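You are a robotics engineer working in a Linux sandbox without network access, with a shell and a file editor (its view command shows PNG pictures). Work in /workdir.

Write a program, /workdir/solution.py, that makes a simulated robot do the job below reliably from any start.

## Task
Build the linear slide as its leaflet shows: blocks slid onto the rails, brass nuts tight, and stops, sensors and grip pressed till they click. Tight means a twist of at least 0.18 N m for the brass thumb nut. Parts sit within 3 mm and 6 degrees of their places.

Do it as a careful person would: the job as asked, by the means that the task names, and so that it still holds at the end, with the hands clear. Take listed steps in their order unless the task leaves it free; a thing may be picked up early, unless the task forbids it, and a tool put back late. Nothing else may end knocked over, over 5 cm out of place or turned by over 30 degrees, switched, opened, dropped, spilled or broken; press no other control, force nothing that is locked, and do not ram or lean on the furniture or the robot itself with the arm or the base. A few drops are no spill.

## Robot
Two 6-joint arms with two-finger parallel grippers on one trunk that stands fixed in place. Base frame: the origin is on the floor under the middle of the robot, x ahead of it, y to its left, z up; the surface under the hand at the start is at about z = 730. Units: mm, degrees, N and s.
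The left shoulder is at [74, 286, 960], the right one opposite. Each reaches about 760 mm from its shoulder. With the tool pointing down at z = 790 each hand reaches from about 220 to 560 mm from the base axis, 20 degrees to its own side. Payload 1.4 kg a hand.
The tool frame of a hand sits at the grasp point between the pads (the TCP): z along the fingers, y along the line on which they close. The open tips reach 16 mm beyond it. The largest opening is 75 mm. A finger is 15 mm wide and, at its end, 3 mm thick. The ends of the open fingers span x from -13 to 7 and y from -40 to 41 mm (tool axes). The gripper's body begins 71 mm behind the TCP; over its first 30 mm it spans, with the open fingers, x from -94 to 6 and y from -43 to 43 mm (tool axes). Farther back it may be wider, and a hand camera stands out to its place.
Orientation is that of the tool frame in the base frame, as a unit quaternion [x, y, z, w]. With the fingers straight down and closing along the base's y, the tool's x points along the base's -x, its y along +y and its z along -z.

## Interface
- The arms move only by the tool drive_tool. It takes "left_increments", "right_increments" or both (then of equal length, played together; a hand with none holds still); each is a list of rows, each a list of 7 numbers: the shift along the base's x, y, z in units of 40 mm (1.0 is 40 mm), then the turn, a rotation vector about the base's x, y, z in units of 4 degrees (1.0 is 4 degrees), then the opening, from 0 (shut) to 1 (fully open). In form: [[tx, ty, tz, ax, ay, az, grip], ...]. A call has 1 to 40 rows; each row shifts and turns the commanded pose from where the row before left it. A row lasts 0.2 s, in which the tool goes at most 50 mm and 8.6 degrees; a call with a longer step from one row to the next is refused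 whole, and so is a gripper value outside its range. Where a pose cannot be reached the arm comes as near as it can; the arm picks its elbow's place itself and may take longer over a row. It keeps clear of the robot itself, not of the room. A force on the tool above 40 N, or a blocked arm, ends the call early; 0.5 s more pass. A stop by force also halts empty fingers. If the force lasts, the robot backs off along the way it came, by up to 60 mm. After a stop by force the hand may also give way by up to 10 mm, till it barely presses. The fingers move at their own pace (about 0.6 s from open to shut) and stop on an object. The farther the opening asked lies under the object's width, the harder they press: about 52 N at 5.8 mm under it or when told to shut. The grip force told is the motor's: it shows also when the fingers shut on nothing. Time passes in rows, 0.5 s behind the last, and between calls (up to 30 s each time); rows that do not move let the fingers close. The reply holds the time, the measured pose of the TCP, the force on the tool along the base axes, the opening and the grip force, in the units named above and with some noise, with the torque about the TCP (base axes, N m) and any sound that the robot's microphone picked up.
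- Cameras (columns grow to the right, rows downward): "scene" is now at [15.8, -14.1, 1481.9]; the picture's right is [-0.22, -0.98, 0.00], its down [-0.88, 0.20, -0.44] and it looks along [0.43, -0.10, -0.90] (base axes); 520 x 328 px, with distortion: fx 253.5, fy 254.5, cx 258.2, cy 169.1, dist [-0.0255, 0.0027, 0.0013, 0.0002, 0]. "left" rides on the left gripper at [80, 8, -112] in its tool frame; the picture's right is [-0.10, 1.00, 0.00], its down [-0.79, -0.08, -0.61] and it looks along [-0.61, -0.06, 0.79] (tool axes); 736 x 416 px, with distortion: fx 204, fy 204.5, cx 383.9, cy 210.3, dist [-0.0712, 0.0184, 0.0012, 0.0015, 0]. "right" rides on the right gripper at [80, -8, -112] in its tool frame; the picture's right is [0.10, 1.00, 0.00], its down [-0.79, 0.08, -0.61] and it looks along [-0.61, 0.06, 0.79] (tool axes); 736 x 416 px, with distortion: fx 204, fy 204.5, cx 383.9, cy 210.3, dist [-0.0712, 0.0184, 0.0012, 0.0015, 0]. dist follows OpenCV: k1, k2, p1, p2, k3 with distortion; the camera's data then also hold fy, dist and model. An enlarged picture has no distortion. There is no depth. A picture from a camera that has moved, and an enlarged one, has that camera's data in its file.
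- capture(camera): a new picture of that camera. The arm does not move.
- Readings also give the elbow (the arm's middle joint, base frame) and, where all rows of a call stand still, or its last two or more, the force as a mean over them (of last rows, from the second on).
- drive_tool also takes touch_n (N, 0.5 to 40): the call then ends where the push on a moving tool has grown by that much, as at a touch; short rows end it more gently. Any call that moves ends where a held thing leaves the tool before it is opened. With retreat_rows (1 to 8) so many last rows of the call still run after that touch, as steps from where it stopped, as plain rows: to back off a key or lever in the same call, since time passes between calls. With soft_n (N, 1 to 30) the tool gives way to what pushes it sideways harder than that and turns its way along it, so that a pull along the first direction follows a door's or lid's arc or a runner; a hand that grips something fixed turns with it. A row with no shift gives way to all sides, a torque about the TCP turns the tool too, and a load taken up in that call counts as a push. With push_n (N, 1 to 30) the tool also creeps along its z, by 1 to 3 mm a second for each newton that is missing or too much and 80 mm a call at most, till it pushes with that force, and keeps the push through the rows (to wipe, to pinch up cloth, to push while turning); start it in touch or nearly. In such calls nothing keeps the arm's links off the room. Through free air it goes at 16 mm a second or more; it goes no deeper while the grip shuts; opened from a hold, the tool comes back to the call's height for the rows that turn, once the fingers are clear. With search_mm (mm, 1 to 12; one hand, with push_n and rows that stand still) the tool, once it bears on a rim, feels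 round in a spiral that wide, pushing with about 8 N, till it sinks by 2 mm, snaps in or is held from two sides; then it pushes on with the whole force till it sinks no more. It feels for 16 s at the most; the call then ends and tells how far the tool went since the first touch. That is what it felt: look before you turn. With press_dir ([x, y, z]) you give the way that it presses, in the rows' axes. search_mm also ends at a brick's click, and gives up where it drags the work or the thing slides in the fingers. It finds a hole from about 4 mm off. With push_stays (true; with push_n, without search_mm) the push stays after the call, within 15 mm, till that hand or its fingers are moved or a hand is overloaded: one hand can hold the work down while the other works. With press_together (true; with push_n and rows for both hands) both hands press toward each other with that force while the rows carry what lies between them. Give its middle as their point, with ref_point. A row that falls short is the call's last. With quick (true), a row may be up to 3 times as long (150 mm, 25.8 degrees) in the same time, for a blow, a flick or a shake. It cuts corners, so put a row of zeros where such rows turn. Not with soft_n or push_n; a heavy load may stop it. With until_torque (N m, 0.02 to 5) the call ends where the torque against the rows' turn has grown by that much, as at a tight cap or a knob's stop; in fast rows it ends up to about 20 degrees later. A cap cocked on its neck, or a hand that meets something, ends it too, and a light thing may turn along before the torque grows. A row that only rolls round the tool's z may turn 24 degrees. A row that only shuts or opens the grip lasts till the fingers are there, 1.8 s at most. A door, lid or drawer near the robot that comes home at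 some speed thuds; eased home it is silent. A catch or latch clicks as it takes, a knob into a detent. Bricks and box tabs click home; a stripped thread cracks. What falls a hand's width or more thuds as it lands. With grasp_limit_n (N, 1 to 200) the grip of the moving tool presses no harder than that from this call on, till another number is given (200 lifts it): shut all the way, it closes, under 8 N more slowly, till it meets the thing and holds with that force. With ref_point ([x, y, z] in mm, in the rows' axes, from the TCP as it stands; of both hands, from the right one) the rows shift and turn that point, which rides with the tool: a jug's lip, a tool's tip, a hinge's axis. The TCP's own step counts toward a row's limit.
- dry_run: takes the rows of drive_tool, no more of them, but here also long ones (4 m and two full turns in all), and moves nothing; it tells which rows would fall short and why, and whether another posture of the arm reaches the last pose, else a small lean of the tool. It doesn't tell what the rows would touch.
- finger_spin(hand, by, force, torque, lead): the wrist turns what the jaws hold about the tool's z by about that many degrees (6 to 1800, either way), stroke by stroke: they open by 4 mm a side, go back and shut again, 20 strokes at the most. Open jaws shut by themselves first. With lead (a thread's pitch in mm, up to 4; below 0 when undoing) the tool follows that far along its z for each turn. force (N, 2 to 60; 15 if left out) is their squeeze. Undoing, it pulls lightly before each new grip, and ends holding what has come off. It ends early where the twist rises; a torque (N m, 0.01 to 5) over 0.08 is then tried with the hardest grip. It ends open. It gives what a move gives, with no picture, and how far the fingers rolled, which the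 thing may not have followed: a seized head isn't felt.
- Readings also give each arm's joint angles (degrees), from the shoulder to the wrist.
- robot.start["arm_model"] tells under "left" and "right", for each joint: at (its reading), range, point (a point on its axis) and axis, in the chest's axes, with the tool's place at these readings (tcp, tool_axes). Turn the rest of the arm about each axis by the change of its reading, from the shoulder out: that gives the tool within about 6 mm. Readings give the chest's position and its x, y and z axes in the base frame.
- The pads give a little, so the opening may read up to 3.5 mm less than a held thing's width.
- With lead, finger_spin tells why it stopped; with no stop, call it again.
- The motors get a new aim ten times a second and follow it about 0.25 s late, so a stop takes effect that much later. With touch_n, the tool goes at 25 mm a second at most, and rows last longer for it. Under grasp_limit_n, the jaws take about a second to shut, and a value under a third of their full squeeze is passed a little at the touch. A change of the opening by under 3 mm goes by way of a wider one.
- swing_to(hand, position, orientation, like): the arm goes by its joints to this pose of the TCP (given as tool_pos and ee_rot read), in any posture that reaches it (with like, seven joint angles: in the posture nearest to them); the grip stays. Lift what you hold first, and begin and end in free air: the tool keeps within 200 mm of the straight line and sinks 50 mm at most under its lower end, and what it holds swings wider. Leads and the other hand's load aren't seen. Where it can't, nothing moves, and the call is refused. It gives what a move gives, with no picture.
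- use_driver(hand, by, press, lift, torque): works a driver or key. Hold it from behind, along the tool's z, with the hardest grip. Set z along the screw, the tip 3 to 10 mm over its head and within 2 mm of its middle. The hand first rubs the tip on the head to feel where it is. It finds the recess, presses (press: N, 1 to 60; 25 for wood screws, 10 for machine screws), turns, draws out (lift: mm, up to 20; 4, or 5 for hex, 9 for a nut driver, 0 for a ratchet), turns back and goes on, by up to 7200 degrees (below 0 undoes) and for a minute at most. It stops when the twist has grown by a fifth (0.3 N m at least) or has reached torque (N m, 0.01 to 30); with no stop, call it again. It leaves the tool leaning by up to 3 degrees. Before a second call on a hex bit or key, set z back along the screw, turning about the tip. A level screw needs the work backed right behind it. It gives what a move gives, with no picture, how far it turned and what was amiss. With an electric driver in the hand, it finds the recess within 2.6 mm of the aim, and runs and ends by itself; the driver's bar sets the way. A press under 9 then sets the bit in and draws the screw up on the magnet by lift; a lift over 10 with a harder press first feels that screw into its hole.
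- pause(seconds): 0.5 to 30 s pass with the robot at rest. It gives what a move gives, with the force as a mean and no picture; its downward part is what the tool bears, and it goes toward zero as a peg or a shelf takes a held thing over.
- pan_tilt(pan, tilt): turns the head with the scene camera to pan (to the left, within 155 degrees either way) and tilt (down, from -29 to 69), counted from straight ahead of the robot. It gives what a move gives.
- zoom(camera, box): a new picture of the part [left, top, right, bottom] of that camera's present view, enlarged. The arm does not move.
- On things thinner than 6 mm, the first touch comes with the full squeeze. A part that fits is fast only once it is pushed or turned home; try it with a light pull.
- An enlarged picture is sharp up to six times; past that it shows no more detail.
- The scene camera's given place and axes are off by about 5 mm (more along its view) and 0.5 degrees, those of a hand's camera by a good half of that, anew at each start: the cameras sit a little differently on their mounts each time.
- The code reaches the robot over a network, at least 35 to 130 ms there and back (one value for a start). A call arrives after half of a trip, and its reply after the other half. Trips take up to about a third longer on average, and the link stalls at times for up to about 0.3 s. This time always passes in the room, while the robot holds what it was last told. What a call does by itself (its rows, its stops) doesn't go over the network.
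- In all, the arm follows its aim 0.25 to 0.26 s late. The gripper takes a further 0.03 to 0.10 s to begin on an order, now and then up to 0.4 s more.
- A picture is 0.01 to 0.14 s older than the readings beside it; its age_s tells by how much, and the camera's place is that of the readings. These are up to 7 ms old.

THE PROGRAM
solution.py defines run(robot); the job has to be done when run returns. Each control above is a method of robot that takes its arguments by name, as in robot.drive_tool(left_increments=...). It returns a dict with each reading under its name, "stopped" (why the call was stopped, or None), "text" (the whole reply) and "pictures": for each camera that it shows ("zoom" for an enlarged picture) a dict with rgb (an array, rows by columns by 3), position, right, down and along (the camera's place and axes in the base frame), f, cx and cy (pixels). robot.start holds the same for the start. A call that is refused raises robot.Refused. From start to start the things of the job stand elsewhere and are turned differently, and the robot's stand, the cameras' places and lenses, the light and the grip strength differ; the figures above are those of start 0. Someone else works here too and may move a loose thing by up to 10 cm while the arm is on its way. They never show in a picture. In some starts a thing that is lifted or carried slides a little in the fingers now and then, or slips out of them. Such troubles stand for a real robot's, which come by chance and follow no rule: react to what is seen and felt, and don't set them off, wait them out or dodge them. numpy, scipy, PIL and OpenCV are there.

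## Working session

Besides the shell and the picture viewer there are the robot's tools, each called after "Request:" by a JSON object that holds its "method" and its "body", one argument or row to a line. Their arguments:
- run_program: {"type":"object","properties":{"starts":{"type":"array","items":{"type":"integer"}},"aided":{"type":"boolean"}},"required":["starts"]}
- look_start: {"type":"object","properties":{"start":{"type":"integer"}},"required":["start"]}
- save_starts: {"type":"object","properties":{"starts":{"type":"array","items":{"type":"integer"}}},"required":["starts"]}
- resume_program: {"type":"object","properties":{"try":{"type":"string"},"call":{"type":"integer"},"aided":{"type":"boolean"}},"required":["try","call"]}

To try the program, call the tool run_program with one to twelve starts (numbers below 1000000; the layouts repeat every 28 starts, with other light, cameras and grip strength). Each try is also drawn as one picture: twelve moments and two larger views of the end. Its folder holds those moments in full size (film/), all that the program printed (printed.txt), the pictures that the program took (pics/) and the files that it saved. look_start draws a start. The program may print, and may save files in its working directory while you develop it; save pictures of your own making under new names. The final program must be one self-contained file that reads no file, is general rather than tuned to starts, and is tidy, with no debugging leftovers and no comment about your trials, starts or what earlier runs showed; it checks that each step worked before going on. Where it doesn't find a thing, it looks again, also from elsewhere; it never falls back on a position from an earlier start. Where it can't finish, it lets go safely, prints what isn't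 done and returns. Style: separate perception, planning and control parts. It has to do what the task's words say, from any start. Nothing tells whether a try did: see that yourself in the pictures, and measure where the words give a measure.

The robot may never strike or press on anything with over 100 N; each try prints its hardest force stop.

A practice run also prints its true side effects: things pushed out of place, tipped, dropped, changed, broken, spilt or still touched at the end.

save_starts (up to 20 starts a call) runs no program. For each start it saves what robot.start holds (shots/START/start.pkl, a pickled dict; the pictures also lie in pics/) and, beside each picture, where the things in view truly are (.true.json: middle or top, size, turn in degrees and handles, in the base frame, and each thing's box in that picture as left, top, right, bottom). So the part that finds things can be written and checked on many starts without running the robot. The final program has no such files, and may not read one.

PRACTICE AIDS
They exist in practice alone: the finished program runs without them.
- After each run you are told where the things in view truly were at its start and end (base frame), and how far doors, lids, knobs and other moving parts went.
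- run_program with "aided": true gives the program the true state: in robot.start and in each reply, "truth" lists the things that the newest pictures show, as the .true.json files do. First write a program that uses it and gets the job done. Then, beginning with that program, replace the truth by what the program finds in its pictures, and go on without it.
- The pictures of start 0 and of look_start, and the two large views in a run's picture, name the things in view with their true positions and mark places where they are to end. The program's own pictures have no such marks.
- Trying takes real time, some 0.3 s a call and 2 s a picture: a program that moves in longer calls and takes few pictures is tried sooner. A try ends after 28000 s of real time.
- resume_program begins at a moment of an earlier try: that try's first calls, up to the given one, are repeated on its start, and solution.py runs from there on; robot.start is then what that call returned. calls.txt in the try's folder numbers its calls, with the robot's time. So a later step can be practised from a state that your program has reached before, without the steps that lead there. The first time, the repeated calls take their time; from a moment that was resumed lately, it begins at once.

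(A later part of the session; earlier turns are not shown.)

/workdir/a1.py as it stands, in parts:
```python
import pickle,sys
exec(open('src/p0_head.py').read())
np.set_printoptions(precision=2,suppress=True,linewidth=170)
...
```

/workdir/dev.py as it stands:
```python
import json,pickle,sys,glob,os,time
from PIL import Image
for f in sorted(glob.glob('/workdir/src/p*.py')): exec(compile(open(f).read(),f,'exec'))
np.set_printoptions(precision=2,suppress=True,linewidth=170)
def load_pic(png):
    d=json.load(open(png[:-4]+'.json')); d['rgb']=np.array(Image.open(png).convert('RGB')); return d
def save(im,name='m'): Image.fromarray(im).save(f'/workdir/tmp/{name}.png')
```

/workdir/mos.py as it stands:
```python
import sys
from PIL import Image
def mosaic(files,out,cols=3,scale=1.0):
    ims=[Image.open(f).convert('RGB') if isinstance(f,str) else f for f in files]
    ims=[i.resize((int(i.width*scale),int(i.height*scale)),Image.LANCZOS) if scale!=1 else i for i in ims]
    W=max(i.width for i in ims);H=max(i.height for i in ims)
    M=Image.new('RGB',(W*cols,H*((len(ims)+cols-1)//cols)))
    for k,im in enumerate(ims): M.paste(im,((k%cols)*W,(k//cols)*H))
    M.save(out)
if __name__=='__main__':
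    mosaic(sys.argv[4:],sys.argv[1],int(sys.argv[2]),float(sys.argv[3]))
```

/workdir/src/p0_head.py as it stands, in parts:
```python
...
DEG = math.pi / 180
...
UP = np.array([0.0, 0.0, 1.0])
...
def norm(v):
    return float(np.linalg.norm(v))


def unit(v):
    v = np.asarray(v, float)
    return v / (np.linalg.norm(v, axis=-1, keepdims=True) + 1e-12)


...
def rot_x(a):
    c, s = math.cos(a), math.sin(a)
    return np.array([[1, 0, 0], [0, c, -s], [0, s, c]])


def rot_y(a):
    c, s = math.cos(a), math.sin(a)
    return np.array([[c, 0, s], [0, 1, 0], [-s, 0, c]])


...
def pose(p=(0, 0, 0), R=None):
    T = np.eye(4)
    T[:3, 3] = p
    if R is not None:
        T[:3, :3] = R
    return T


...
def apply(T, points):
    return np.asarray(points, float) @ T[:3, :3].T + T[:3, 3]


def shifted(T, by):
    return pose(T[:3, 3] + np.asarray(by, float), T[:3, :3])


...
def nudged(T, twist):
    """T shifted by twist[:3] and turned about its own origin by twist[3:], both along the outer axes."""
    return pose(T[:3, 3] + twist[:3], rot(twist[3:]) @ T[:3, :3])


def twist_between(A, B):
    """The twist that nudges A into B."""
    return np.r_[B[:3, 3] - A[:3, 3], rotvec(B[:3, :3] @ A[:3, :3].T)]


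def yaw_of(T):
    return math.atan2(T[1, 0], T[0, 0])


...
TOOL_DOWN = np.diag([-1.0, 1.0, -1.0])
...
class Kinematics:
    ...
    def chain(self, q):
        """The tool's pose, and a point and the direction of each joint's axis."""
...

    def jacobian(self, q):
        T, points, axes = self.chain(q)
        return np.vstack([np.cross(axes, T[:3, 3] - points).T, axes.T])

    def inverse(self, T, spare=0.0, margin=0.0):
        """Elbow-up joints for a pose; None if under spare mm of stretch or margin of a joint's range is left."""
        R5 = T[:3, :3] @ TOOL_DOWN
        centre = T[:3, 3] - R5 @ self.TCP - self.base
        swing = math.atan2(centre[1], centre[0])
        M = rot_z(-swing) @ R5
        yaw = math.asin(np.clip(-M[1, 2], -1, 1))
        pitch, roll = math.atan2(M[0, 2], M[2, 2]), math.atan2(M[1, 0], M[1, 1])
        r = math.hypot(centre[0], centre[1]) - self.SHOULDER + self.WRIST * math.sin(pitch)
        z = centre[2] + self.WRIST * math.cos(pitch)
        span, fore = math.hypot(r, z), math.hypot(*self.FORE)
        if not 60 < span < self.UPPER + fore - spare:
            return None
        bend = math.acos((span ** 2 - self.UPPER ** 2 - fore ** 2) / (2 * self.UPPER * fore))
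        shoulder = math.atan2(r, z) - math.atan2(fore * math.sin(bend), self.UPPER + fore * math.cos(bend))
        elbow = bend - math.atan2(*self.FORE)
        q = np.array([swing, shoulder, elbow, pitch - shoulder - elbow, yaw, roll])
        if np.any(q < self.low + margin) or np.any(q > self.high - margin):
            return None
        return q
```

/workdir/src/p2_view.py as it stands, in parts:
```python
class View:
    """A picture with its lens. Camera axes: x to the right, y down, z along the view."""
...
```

View /workdir/tmp/m.png

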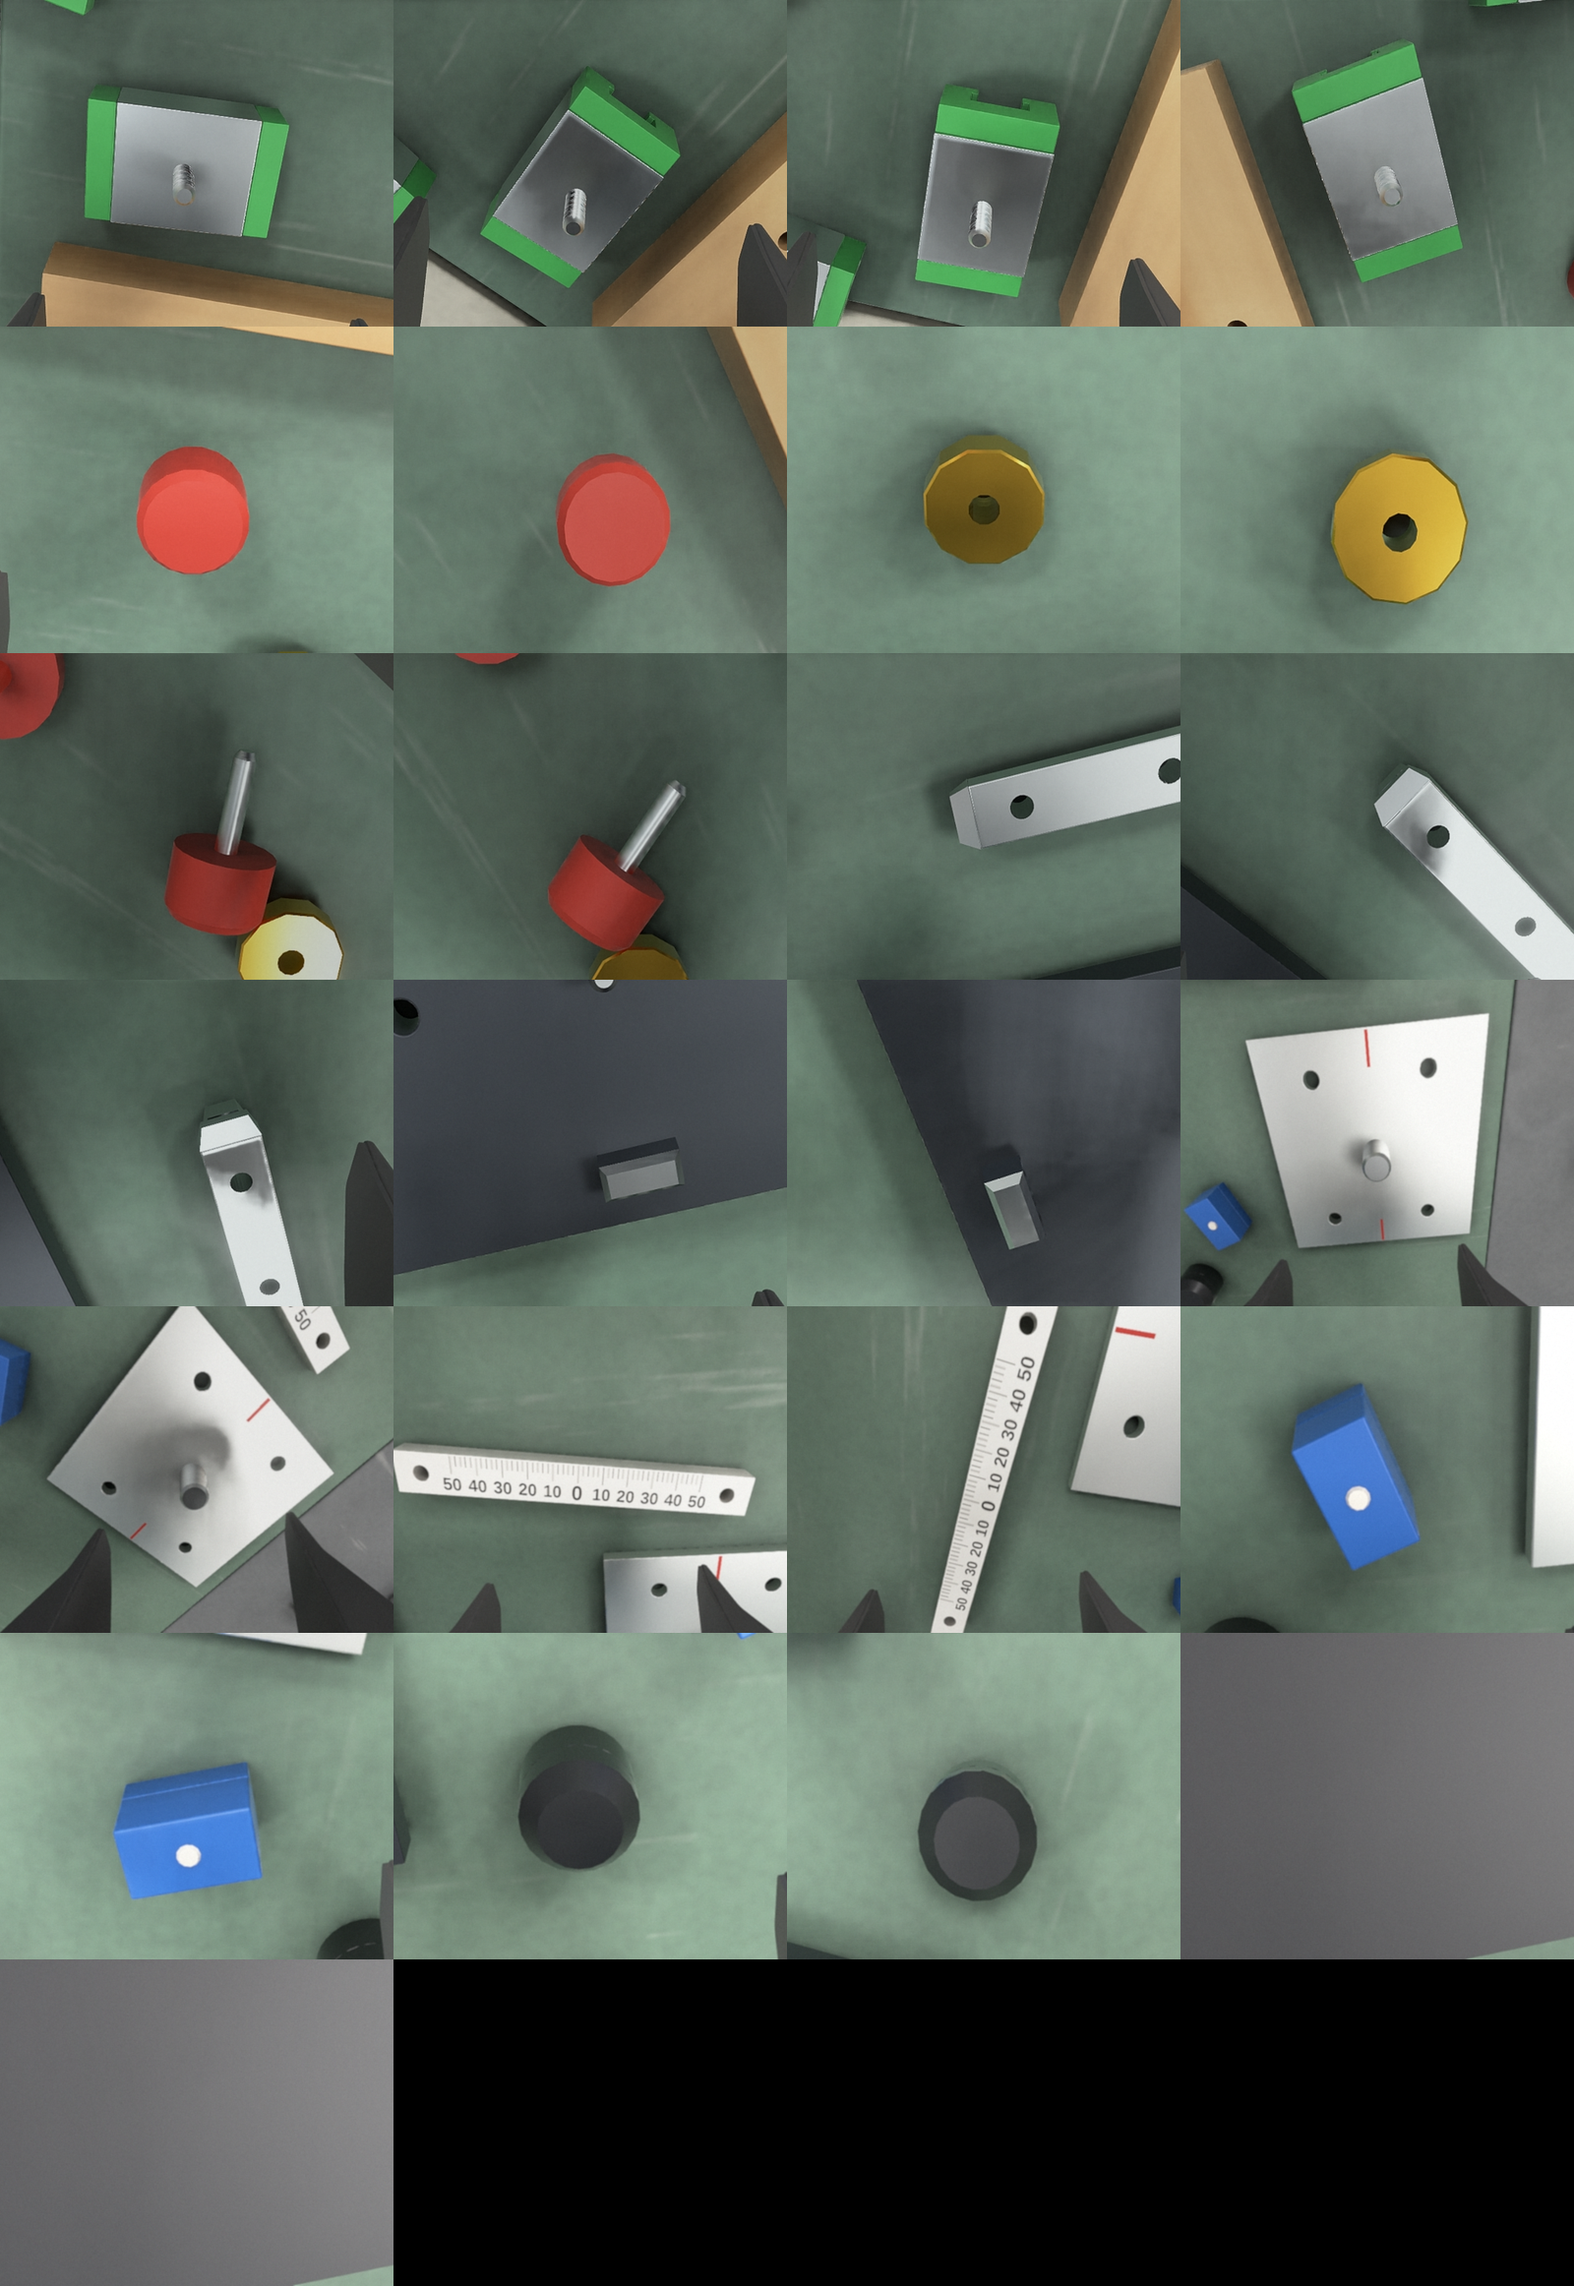

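```bash
cd /workdir; export OMP_NUM_THREADS=1; mkdir -p old; cp -r src old/src0; mv a?.py dims.py old/; python - <<'E'
import re
s=open('src/p0_head.py').read()
i=s.index('    def inverse(self, T, spare')
s=s[:i]+'''    def inverse(self, T):
        """Elbow-up joints for one or many poses, and the mm of stretch that the arm has left there."""
        R = T[..., :3, :3] @ TOOL_DOWN
        centre = T[..., :3, 3] - R @ self.TCP - self.base
        swing = np.arctan2(centre[..., 1], centre[..., 0])
        c, s = np.cos(swing)[..., None], np.sin(swing)[..., None]
        ahead, aside = c * R[..., 0, :] + s * R[..., 1, :], c * R[..., 1, :] - s * R[..., 0, :]
        yaw = np.arcsin(np.clip(-aside[..., 2], -1, 1))
        pitch, roll = np.arctan2(ahead[..., 2], R[..., 2, 2]), np.arctan2(aside[..., 0], aside[..., 1])
        r = np.hypot(centre[..., 0], centre[..., 1]) - self.SHOULDER + self.WRIST * np.sin(pitch)
        z = centre[..., 2] + self.WRIST * np.cos(pitch)
        span, fore = np.hypot(r, z), math.hypot(*self.FORE)
        bend = np.arccos(np.clip((span ** 2 - self.UPPER ** 2 - fore ** 2) / (2 * self.UPPER * fore), -1, 1))
        shoulder = np.arctan2(r, z) - np.arctan2(fore * np.sin(bend), self.UPPER + fore * np.cos(bend))
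        elbow = bend - math.atan2(*self.FORE)
        return np.stack([swing, shoulder, elbow, pitch - shoulder - elbow, yaw, roll], -1), self.UPPER + fore - span

    def room(self, q):
        """The least angle that a joint has left to an end of its range."""
        return np.minimum(q - self.low, self.high - q).min(-1)
'''
s=s.replace('''    def jacobian(self, q):
        T, points, axes = self.chain(q)
        return np.vstack([np.cross(axes, T[:3, 3] - points).T, axes.T])''','''    def jacobian(self, q, at=(0, 0, 0)):
        """The twist that each joint gives to a point of the tool."""
        T, points, axes = self.chain(q)
        return np.vstack([np.cross(axes, apply(T, at) - points).T, axes.T])''')
s=s.replace('''def shifted(T, by):
    return pose(T[:3, 3] + np.asarray(by, float), T[:3, :3])''','''def apply_all(poses, points):
    return np.asarray(points, float) @ poses[:, :3, :3].transpose(0, 2, 1) + poses[:, None, :3, 3]


def shifted(T, by):
    return pose(by) @ T''')
s=s.replace('''def yaw_of(T):''','''def between(A, B, share):
    return nudged(A, share * twist_between(A, B))


def apart(A, B):
    return norm(A[:3, 3] - B[:3, 3])


def yaw_of(T):''')
open('src/p0_head.py','w').write(s)
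E
cat > src/p1_shapes.py <<'E'


# ---------------------------------------------------------------------------------------------------
# Models of the parts and of the gripper
# ---------------------------------------------------------------------------------------------------

UNSEEN = (0, 0)


def rectangle(length, width, z, x=0.0, y=0.0):
    return np.array([[x + a * length / 2, y + b * width / 2, z] for a, b in ((-1, -1), (1, -1), (1, 1), (-1, 1))])


def section(x, width, low, high):
    return np.array([[x, -width / 2, low], [x, width / 2, low], [x, width / 2, high], [x, -width / 2, high]])


def circle(radius, z, x=0.0, y=0.0, count=16):
    a = np.arange(count) * 2 * math.pi / count
    return np.column_stack([x + radius * np.cos(a), y + radius * np.sin(a), np.full(count, float(z))])


class Shape:
    """Convex solids, which hide what is behind them, and sampled edges, which are looked for in pictures.

    An edge sample holds a point, a tangent, the normals of its two faces, the length that it stands for,
    and how well it shows as an outline and as a crease. A solid's tint tells whether it has the colour
    by which its part is found (1), may have it (0), or has another (-1).
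    """

    def __init__(self):
        self.edges = np.zeros((0, 15))
        self.barrels, self.solids, self.patches = [], [], []
        self.corners = np.zeros((0, 3))
        self.tint = 1

    def tinted(self, tint):
        self.tint = tint
        return self

    def patch(self, corners, tint):
        self.patches.append((corners, tint))
        return self

    def _edge(self, points, tangents, first, second, length, outline, crease):
        columns = [np.broadcast_to(c, (len(points), 3))
                   for c in (points, tangents, first, second, (length, outline, crease))]
        self.edges = np.vstack([self.edges, np.hstack(columns)])

    def line(self, a, b, first=UP, second=UP, outline=1.0, crease=1.0):
        a, b = np.asarray(a, float), np.asarray(b, float)
        length = norm(b - a)
        count = int(length / (1.2 if length > 100 else 0.6) + 0.01)
        if count > 0 and max(outline, crease) > 0:
            t = (np.arange(count)[:, None] + 0.5) / count
            self._edge(a + t * (b - a), unit(b - a), first, second, length / count, outline, crease)
        return self

    def ring(self, radius, z, x=0.0, y=0.0, below=(0, 1), above=(0, 1), outline=1.0, crease=1.0):
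        """A circular edge; its faces' normals are given as (outward, upward)."""
        count = 12 * math.ceil(radius * 0.85)
        out = circle(1, 0, count=count)
        self._edge(out * radius + (x, y, z), np.cross(UP, out), out * below[0] + UP * below[1],
                   out * above[0] + UP * above[1], 2 * math.pi * radius / count, outline, crease)
        return self

    def prism(self, low, high, foot=(0.3, 0.3), sides=(0.6, 0.2), top=(1.0, 0.8)):
        """The convex solid between two polygons, with weights (outline, crease) for its three kinds of edges."""
        low, high = np.asarray(low, float), np.asarray(high, float)
        corners = np.vstack([low, high])
        middle, after = corners.mean(0), np.roll(np.arange(len(low)), -1)
        anchors = np.vstack([(low + high + low[after] + high[after]) / 4, low[:1], high[:1]])
        normals = unit(np.vstack([np.cross(high[after] - low, high - low[after]),
                                  [np.cross(p[1] - p[0], p[2] - p[0]) for p in (low, high)]]))
        normals *= np.sign(np.sum(normals * (anchors - middle), 1))[:, None]
        self.solids.append((normals, np.sum(normals * anchors, 1), middle,
                            np.linalg.norm(corners - middle, axis=1).max()))
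        self.corners = np.vstack([self.corners, corners])
        for i, j in enumerate(after):
            self.line(low[i], low[j], normals[i], normals[-2], *foot)
            self.line(high[i], high[j], normals[i], normals[-1], *top)
            self.line(low[j], high[j], normals[i], normals[j], *sides)
        return self.patch(corners, self.tint)

    def bulk(self, low, high):
        return self.prism(low, high, UNSEEN, UNSEEN, UNSEEN)

    def lathe(self, profile, x=0.0, y=0.0, foot=(0.3, 0.3), outline=1.0, crease=0.5):
        """A round solid about an upright axis; the profile lists (radius, z) upwards."""
        steps = list(zip(profile, profile[1:]))
        normals = [(0, -1)] + [unit((b[1] - a[1], a[0] - b[0])) for a, b in steps] + [(0, 1)]
        for i, (radius, z) in enumerate(profile):
            self.ring(radius, z, x, y, normals[i], normals[i + 1], *(foot if i == 0 else (outline, crease)))
        for a, b in steps:
            self.bulk(circle(*a, x, y, 12), circle(*b, x, y, 12))
            if a[0] == b[0]:
                self.barrels.append((x, y, a[0], a[1], b[1], outline))
        return self

    def seen_edges(self, eye):
        """Points, tangents, lengths and weights of the edges that face an eye in the shape's frame."""
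        e = self.edges
        sight = unit(eye - e[:, :3])
        first, second = np.sum(sight * e[:, 6:9], 1), np.sum(sight * e[:, 9:12], 1)
        weight = np.where(np.minimum(first, second) > 0, e[:, 14], e[:, 13]) * (np.maximum(first, second) > 0.1)
        parts = [np.column_stack([e[:, :6], e[:, 12], weight])[weight > 0]]
        for x, y, radius, low, high, outline in self.barrels:
            distance = math.hypot(eye[0] - x, eye[1] - y)
            if distance > radius * 1.2:
                z = np.arange(low + 0.3, high, 0.6)
                for side in (-1, 1):
                    a = math.atan2(eye[1] - y, eye[0] - x) + side * math.acos(radius / distance)
                    rows = np.tile([x + radius * math.cos(a), y + radius * math.sin(a), 0, 0, 0, 1, 0.6, outline],
                                   (len(z), 1))
                    rows[:, 2] = z
                    parts.append(rows)
        return np.vstack(parts)

    def hides(self, eye, points, grow):
        """Which sight lines from the eye to the points pass through the shape, grown by some mm."""
        hidden = np.zeros(len(points), bool)
        sight = points - eye
        length = np.linalg.norm(sight, axis=1) + 1e-9
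        for normals, offsets, middle, radius in self.solids:
            ahead = sight @ (middle - eye) / length
            miss = norm(middle - eye) ** 2 - ahead ** 2 + (ahead - np.clip(ahead, 0, length)) ** 2
            near = np.flatnonzero(miss < (radius + 2 * max(grow, 0)) ** 2)
            if len(near):
                rate = sight[near] @ normals.T
                t = (offsets + grow - normals @ eye) / np.where(np.abs(rate) < 1e-9, 1e-9, rate)
                enter, leave = np.where(rate < 0, t, 0).max(1), np.where(rate >= 0, t, 1).min(1)
                hidden[near] |= np.maximum(enter, 0) < np.minimum(leave, 1)
        return hidden
E
cat > src/p2_kinds.py <<'E'


SIGNS = (-1, 1)
CORNERS = list(itertools.product(SIGNS, SIGNS))
BED_TOP, RAIL_Y, RAIL_HEIGHT, BLOCK_X, BLOCK_HEIGHT, TABLE_TOP, STOP_X = 12.0, 36.0, 14.0, 28.2, 22.0, 8.0, 86.0
HOLDER_TOP, HOLDER_HOLES = 25.4, (-78.0, -26.0, 26.0, 78.0)
PIN_LENGTH = 22.0


def bed_shape(pin=11.7, pin_r=2.45, scale_pin=11.5, tab=9.0, tab_l=15.0, tab_w=7.0):
    top = BED_TOP
    shape = Shape().prism(rectangle(330, 170, 0), rectangle(330, 170, top), foot=(0.2, 0.2), top=(1, 0.5)).tinted(0)
    for a, b in CORNERS:
        shape.ring(2.95, top, a * STOP_X, b * RAIL_Y)
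        shape.lathe([(pin_r, top), (pin_r, top + pin - 2), (1.5, top + pin)], a * 50, b * RAIL_Y, UNSEEN, 0.7, 1)
    for a in SIGNS:
        shape.lathe([(pin_r, top), (pin_r, top + scale_pin - 2), (1.5, top + scale_pin)], a * 62, -73, UNSEEN, 0.7, 1)
        shoulder = rectangle(tab_l, tab_w, top + tab - 2, a * 50, 73)
        shape.prism(rectangle(tab_l, tab_w, top, a * 50, 73), shoulder, sides=(0.3, 0))
        shape.prism(shoulder, rectangle(tab_l - 2, tab_w - 2, top + tab, a * 50, 73), foot=UNSEEN)
    return shape


def rail_shape(width=16.0, flat=98.0, tip=103.0, nose_w=12.3, nose_z=11.0, hole=2.9):
    shape = Shape().prism(rectangle(2 * flat, width, 12), rectangle(2 * flat, width, RAIL_HEIGHT), UNSEEN, UNSEEN)
    shape.tinted(0).bulk(rectangle(2 * flat, width, 0), rectangle(2 * flat, width, 12))
    for a in SIGNS:
        shape.ring(hole, RAIL_HEIGHT, a * 50).ring(hole, RAIL_HEIGHT, a * STOP_X)
        shape.bulk(section(a * flat, width, 0, RAIL_HEIGHT), section(a * tip, nose_w, 0, nose_z))
        slope = unit((a * (RAIL_HEIGHT - nose_z), 0, tip - flat))
        shape.line((a * tip, -nose_w / 2, nose_z), (a * tip, nose_w / 2, nose_z), slope, slope)
        for b in SIGNS:
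            shape.line((a * flat, b * width / 2, RAIL_HEIGHT), (a * tip, b * nose_w / 2, nose_z), slope, slope)
    return shape


def block_shape(length=56.0, width=34.0, steel=20.1, stud=2.8, tip=2.0, top=42.0, bevel=1.0, slot_w=17.0, slot_z=12.0,
                lip=4.0, neck=11.0):
    shape = Shape().tinted(0).prism(rectangle(length, width, 0), rectangle(length, width, BLOCK_HEIGHT), UNSEEN)
    shape.patch(rectangle(2 * steel, width, BLOCK_HEIGHT), -1)
    for a in SIGNS:
        end, out = a * length / 2, (a, 0, 0)
        shape.patch(np.vstack([section(x, width, 0, BLOCK_HEIGHT) for x in (end, a * steel)]), 1)
        shape.line((a * steel, -width / 2, BLOCK_HEIGHT), (a * steel, width / 2, BLOCK_HEIGHT))
        shape.line((end, -slot_w / 2, slot_z), (end, slot_w / 2, slot_z), out, out)
        for b in SIGNS:
            outline = [(slot_w, slot_z), (slot_w, lip), (neck, lip), (neck, 0), (width, 0)]
            for (w0, z0), (w1, z1) in zip(outline, outline[1:]):
                shape.line((end, b * w0 / 2, z0), (end, b * w1 / 2, z1), out, out, 0, 0.3 if z0 else 0.8)
            side = (0, b, 0)
            shape.line((a * steel, b * width / 2, 0), (a * steel, b * width / 2, BLOCK_HEIGHT), side, side, 0, 0.5)
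            shape.line((a * steel, b * width / 2, 0), (end, b * width / 2, 0), side, side, 0, 0.5)
    return shape.lathe([(stud, BLOCK_HEIGHT), (stud, top - bevel), (tip, top)], foot=UNSEEN, outline=0.6)


def table_shape(length=110.0, width=108.0, hole=3.85, post=7.0, tip=5.7, top=36.0, bevel=1.0):
    shape = Shape().prism(rectangle(length, width, 6), rectangle(length, width, TABLE_TOP), UNSEEN, UNSEEN)
    shape.tinted(0).bulk(rectangle(length, width, 0), rectangle(length, width, 6))
    for a, b in CORNERS:
        shape.ring(hole, TABLE_TOP, a * BLOCK_X, b * RAIL_Y, crease=2.0)
    return shape.lathe([(post, TABLE_TOP), (post, top - bevel), (tip, top)], foot=UNSEEN, outline=0.6)


def bar_shape(length=144.0, width=16.0, height=14.0, hole=2.9):
    shape = Shape().prism(rectangle(length, width, 0), rectangle(length, width, height), (0.5, 0.5), top=(1, 0.4))
    return shape.ring(hole, height, 62).ring(hole, height, -62)


def nut_shape(radius=12.85, rim=12.2, low=4.0, top=14.5, bevel=0.8, hole=3.45, hub=7.0):
    shape = Shape().tinted(0).bulk(circle(hub, 0), circle(hub, low))
    shape.lathe([(radius, low), (radius, top - bevel), (rim, top)], foot=(0.5, 0.5))
    shape.ring(hole, top).ring(hole, 0, below=(0, -1), above=(0, -1)).ring(hub, 0, below=(0, -1), above=(0, -1))
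    return shape.patch(circle(rim, top), 1)


def stop_shape(pin=2.5, tip=1.7, point=1.5, head=11.9, neck=22.0, bevel=2.5, rim=10.5, top=38.0):
    shape = Shape().tinted(-1).lathe([(tip, 0), (pin, point), (pin, neck)], foot=(0.5, 0.5), outline=0.7, crease=0.2)
    return shape.tinted(1).lathe([(head, neck), (head, top - bevel), (rim, top)], foot=(1, 0.6), crease=0.3)


def grip_shape(radius=12.9, shoulder=20.0, rim=9.0, top=26.0):
    shape = Shape().lathe([(radius, 0), (radius, shoulder), (rim, top)], foot=(0.5, 0.5))
    return shape.ring(7.5, 0, below=(0, -1), above=(0, -1), crease=0.5)


def sensor_shape(length=28.0, width=16.0, top=25.4, lamp=2.5, lamp_z=26.0):
    return Shape().prism(rectangle(length, width, 0), rectangle(length, width, top), (0.6, 0.6)).ring(lamp, lamp_z)


def holder_shape():
    shape = Shape().prism(rectangle(190, 40, 0), rectangle(190, 40, HOLDER_TOP))
    for x in HOLDER_HOLES:
        shape.ring(3.35, HOLDER_TOP, x, crease=2.0)
    return shape


def box(length, width, low, high, x=0.0, y=0.0):
    """A volume: its middle, its half sizes, and the radius by which it is widened sideways."""
    return np.array([x, y, (low + high) / 2, length / 2, width / 2, (high - low) / 2, 0])


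def drum(radius, low, high, x=0.0, y=0.0):
    return np.array([x, y, (low + high) / 2, 0, 0, (high - low) / 2, radius])


class Hold:
    """A way to pinch a part: where, across which of its axes and how wide, and how much worse it is than the best."""

    def __init__(self, centre, axis, width, cost=0.0, round_about=False):
        self.centre, self.axis, self.width, self.cost = np.array(centre, float), axis, width, cost
        self.round_about = round_about


class Kind:
    """A sort of thing. It looks the same after a turn by 1/folds of a circle about its z; round things have 0 folds."""

    def __init__(self, name, count, colour, folds, shape, volumes, holds=(), tumbles=()):
        self.name, self.count, self.colour, self.folds = name, count, colour, folds
        self.shape, self.volumes, self.holds = shape, volumes, holds
        self.middle = volumes[0][:3]
        self.size = 2 * np.linalg.norm(shape.corners - self.middle, axis=1).max()
        self.rests = [self.resting(R) for R in (np.eye(3), *tumbles)]

    def resting(self, R):
        """The pose with this rotation that lies on z = 0 with its middle over the origin."""
        middle = R @ self.middle
        return pose((-middle[0], -middle[1], -(self.shape.corners @ R[2]).min()), R)


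ON_SIDE, ON_END, ON_HEAD = rot_x(90 * DEG), rot_y(90 * DEG), rot_y(180 * DEG)

BED = Kind("bed", 1, "dark", 1, bed_shape(),
           [box(330, 170, 0, BED_TOP)] + [drum(2.5, 0, 24, a * 50, b * RAIL_Y) for a, b in CORNERS]
           + [drum(2.5, 0, 24, a * 62, -73) for a in SIGNS] + [box(15, 7, 0, 21, a * 50, 73) for a in SIGNS])
HOLDER = Kind("holder", 1, "wood", 2, holder_shape(), [box(190, 40, 0, HOLDER_TOP)])
RAIL = Kind("rail", 2, "light", 2, rail_shape(), [box(206, 16, 0, RAIL_HEIGHT)],
            [Hold((x, 0, 11), "y", 16, (x / 30) ** 2) for x in (0, -20, 20, -40, 40, -65, 65)])
BLOCK = Kind("block", 4, "green", 2, block_shape(), [box(56, 34, 0, BLOCK_HEIGHT), drum(3, 22, 42)],
             [Hold((0, 0, 14), "y", 34), Hold((0, 0, 14), "x", 56, 1), Hold((0, 0, 33), "y", 5.6, 4, True)],
             [ON_SIDE, ON_END, rot_x(127 * DEG)])
STOP = Kind("stop", 4, "red", 0, stop_shape(), [drum(12, PIN_LENGTH, 38), drum(2.5, 0, PIN_LENGTH)],
            [Hold((0, 0, 32.5), "y", 24), Hold((0, 0, 27.5), "y", 24, 0.5)], [ON_END, ON_HEAD])
TABLE = Kind("table", 1, "light", 2, table_shape(), [box(110, 108, 0, TABLE_TOP), drum(7, 8, 36)],
             [Hold((0, 0, 24), "y", 14, 0, True)])
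NUT = Kind("nut", 4, "yellow", 0, nut_shape(), [drum(13, 0, 14.5)], [Hold((0, 0, 11), "y", 25.5)], [ON_END, ON_HEAD])
GRIP = Kind("grip", 1, "dark", 0, grip_shape(), [drum(13, 0, 26)], [Hold((0, 0, 13), "y", 26)], [ON_END, ON_HEAD])
BLUE, YELLOW = (Kind(colour + " sensor", 1, colour, 2, sensor_shape(), [box(28, 16, 0, 25.4)],
                     [Hold((0, 0, 16), "x", 28), Hold((0, 0, 16), "y", 16, 0.3), Hold((0, 3, 16), "x", 28, 1.5)],
                     [ON_SIDE, ON_END, ON_HEAD]) for colour in ("blue", "yellow"))
BAR = Kind("scale bar", 1, "light", 1, bar_shape(), [box(144, 16, 0, 14)],
           [Hold((x, 0, 11), "y", 16, (x / 40) ** 2) for x in (0, -22, 22, -45, 45)])
PART_KINDS = (TABLE, RAIL, BAR, BLOCK, STOP, YELLOW, NUT, BLUE, GRIP)

FULL_OPENING = 75.0
PINCH = np.array([-0.5, 0.0, 11.0])
# A finger in sections along the tool's z: z, x of its far edge, its thickness at its near and at its far edge.
FINGER = np.array([[16.5, -4.0, 1.6, 1.6], [-8.0, -24.5, 6.3, 5.0], [-26.0, -38.0, 12.8, 8.0],
                   [-45.0, -66.0, 19.5, 12.0], [-56.0, -100.0, 23.5, 20.0], [-67.0, -100.0, 23.5, 23.5]])
FINGER_NEAR = 5.5


def gripper_shape(opening, finger=FINGER, near=FINGER_NEAR):
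    shape = Shape().bulk(rectangle(106, 130, -62, -44), rectangle(106, 130, -92, -44))
    shape.bulk(rectangle(70, 70, -92, -44), rectangle(70, 70, -220, -44))
    for a in SIGNS:
        y = opening / 2
        cuts = [np.array([[near, y, z], [near, y + thick, z], [far, y + thin, z], [far, y, z]]) * (1, a, 1)
                for z, far, thick, thin in finger]
        for low, high in zip(cuts, cuts[1:]):
            shape.bulk(low, high)
        for low, high in zip(cuts[:2], cuts[1:]):
            shape.line(low[1], high[1], (1, 0, 0), (1, 0, 0)).line(low[3], high[3], (0, -a, 0), (0, -a, 0))
        shape.line(cuts[0][0], cuts[0][1], (1, 0, 0), (1, 0, 0), 3, 3)
        shape.line(cuts[0][0], cuts[0][3], (0, -a, 0), (0, -a, 0))
    return shape


def gripper_balls(opening):
    """Balls (x, y, z, radius) that cover the gripper's surface; all but the fingers' ends carry a margin."""
    balls = [(80, 0, -112, 22), (30, 0, -112, 12), (-44, 0, -125, 38), (-44, 0, -170, 45)]
    balls += [(x, y, -80, 14) for x in (-88, -44, 0) for y in (-38, 0, 38)]
    for z in (16.5, 12.5, 8, 3, -3, -10, -18, -26, -35, -45, -51, -56, -66):
        far, thick, thin = (np.interp(-z, -FINGER[:, 0], FINGER[:, i]) for i in (1, 2, 3))
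        spots = [(FINGER_NEAR, thick), (far, thin), ((FINGER_NEAR + far) / 2, (thick + thin) / 2), (far, 0)]
        spots += [(FINGER_NEAR, 0)] * (z > 0)
        balls += [(x, a * (opening / 2 + y + (y > 0)), z, max(-z / 12, 0)) for x, y in spots for a in SIGNS]
    return np.array(balls)
E
git mv 2>/dev/null; mv src/p2_view.py src/p3_view.py
cat > b8.py <<'E'
from dev import *
from mos import mosaic
ims=[]
for i in range(12):
    s,L=pickle.load(open(f'runs/011_start{i}/log.pkl','rb'))
    out=[]
    for n,k,r,t in L:
        if t in('tile','near'):
            v=View(list(r['pictures'].values())[0]);im=cv2.GaussianBlur(v.rgb.astype(np.float32),(0,0),.8)
            g=(im[...,1]>im[...,0]*1.06)&(im[...,1]>im[...,2]*1.03)
            m=np.median(im[g],0);out.append(m.round())
            if t=='tile' and len(out)==4 or (i in(1,2,7,8) and len(out)==7): ims.append(Image.fromarray(np.clip(im/m*[78,104,86],0,255).astype(np.uint8)).resize((390,246)))
    print(i,*out)
mosaic(ims,'tmp/m.png',4)
E
python b8.py
```

```text
Traceback (most recent call last):
  File "/workdir/b8.py", line 8, in <module>
    if t in('tile','near'):
       ^^^^^^^^^^^^^^^^^^^
ValueError: The truth value of an array with more than one element is ambiguous. Use a.any() or a.all()
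```

View /workdir/tmp/m.png

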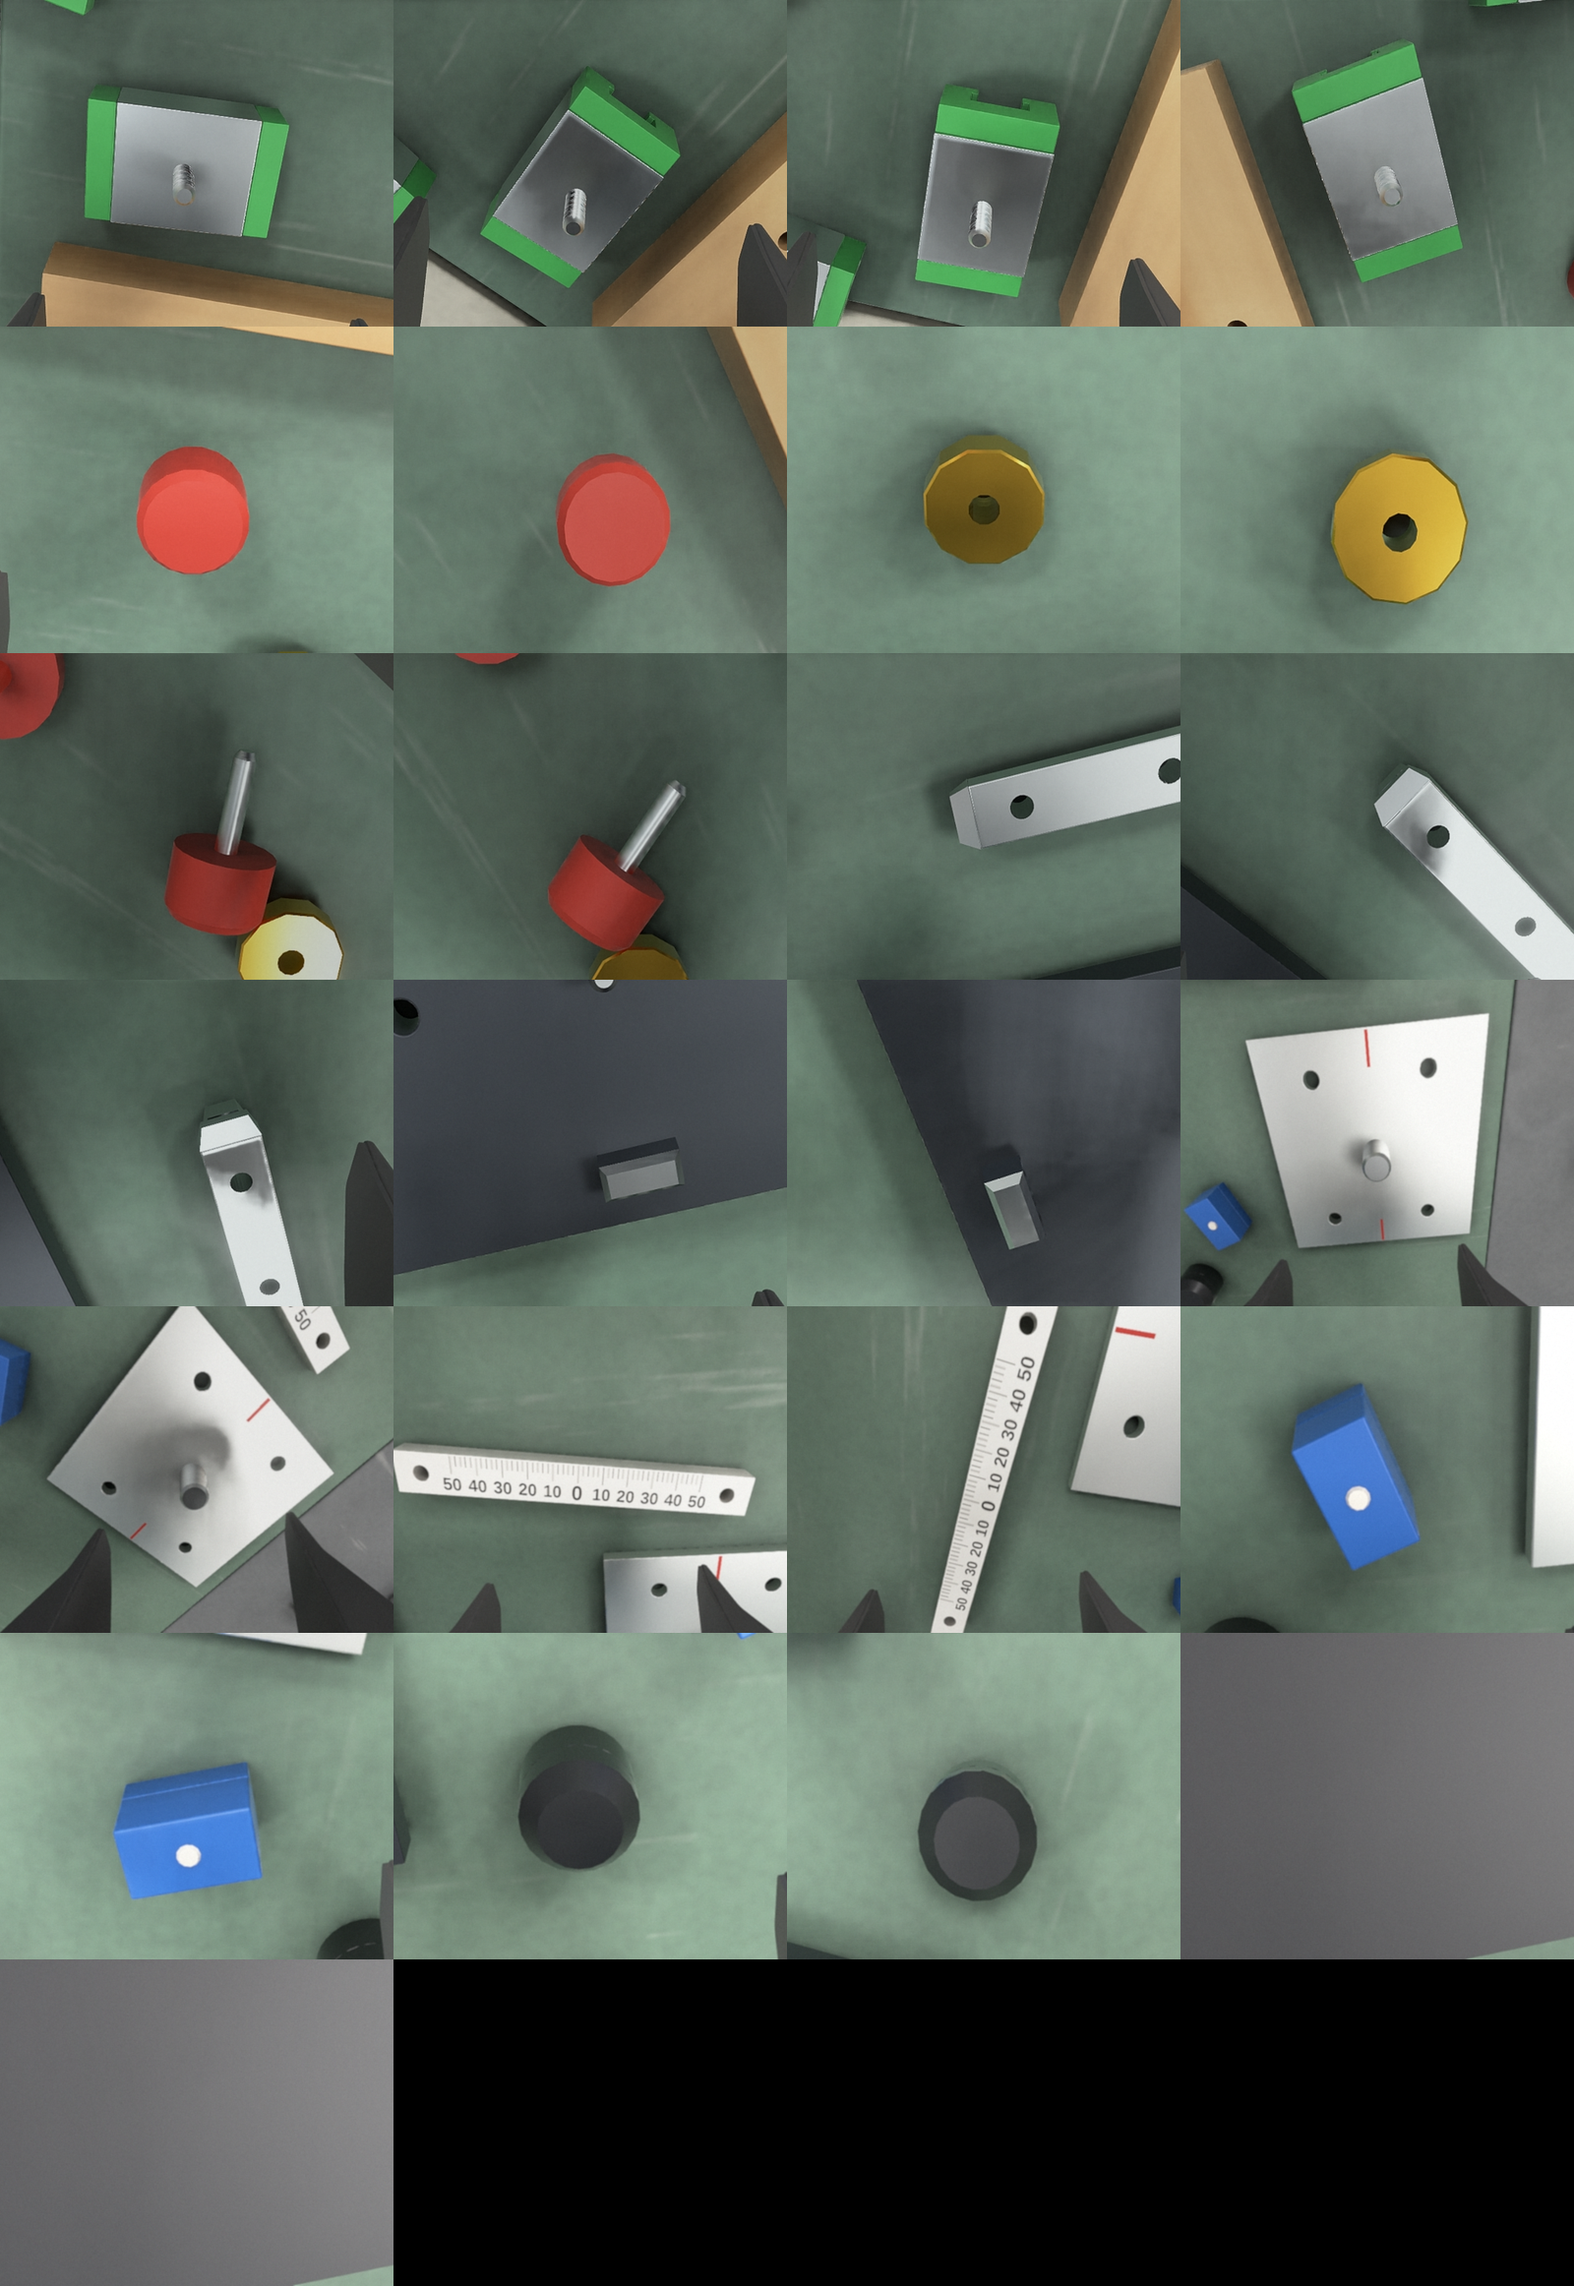

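```bash
cd /workdir; export OMP_NUM_THREADS=1; rm -f tmp/m*.png; sed -i "s/if t in('tile','near')/if isinstance(t,str) and t in('tile','near')/" b8.py; python b8.py
```

```text
0 [104. 123. 108.] [ 89. 106.  93.] [102. 117. 105.] [ 99. 116. 103.] [84. 99. 87.] [81. 95. 83.] [82. 98. 87.]
1 [ 97. 112.  96.] [80. 94. 80.] [ 95. 107.  94.] [ 88. 101.  88.] [81. 93. 80.] [ 96. 108.  93.] [ 89. 102.  89.]
2 [86. 97. 80.] [79. 89. 72.] [87. 97. 81.] [80. 89. 74.] [80. 88. 73.] [106. 121. 101.] [ 89. 102.  82.]
3 [103. 125. 115.] [ 89. 108.  98.] [110. 132. 122.] [ 99. 118. 109.] [ 94. 113. 104.] [ 95. 110. 100.] [102. 121. 111.]
4 [ 91. 108.  93.] [76. 91. 78.] [ 91. 105.  92.] [78. 91. 79.] [76. 89. 77.] [100. 117. 100.] [ 94. 115. 105.]
5 [ 91. 111.  99.] [ 82. 101.  90.] [ 88. 106.  96.] [ 87. 105.  94.] [75. 91. 81.] [ 87. 102.  89.] [ 93. 109.  94.]
6 [123. 144. 128.] [120. 140. 123.] [135. 156. 140.] [128. 149. 132.] [127. 147. 131.] [100. 121. 112.] [115. 135. 124.]
7 [ 95. 113.  97.] [ 88. 105.  89.] [ 99. 117. 102.] [ 94. 111.  95.] [ 88. 104.  89.] [ 91. 108.  93.] [ 94. 113.  98.]
8 [100. 118. 101.] [ 90. 107.  91.] [104. 122. 106.] [ 98. 115.  99.] [ 84. 100.  85.] [ 91. 100.  86.] [110. 129. 114.]
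9 [115. 131. 112.] [105. 121. 102.] [121. 136. 118.] [108. 122. 105.] [100. 115.  98.] [105. 124. 109.] [106. 120. 103.]
10 [120. 137. 118.] [106. 122. 105.] [100. 112.  99.] [107. 122. 106.] [100. 115.  99.] [109. 124. 108.] [110. 126. 111.]
11 [102. 117. 103.] [ 90. 104.  91.] [111. 127. 113.] [ 96. 109.  96.] [ 93. 107.  94.] [108. 127. 115.] [ 84. 104.  98.]
```

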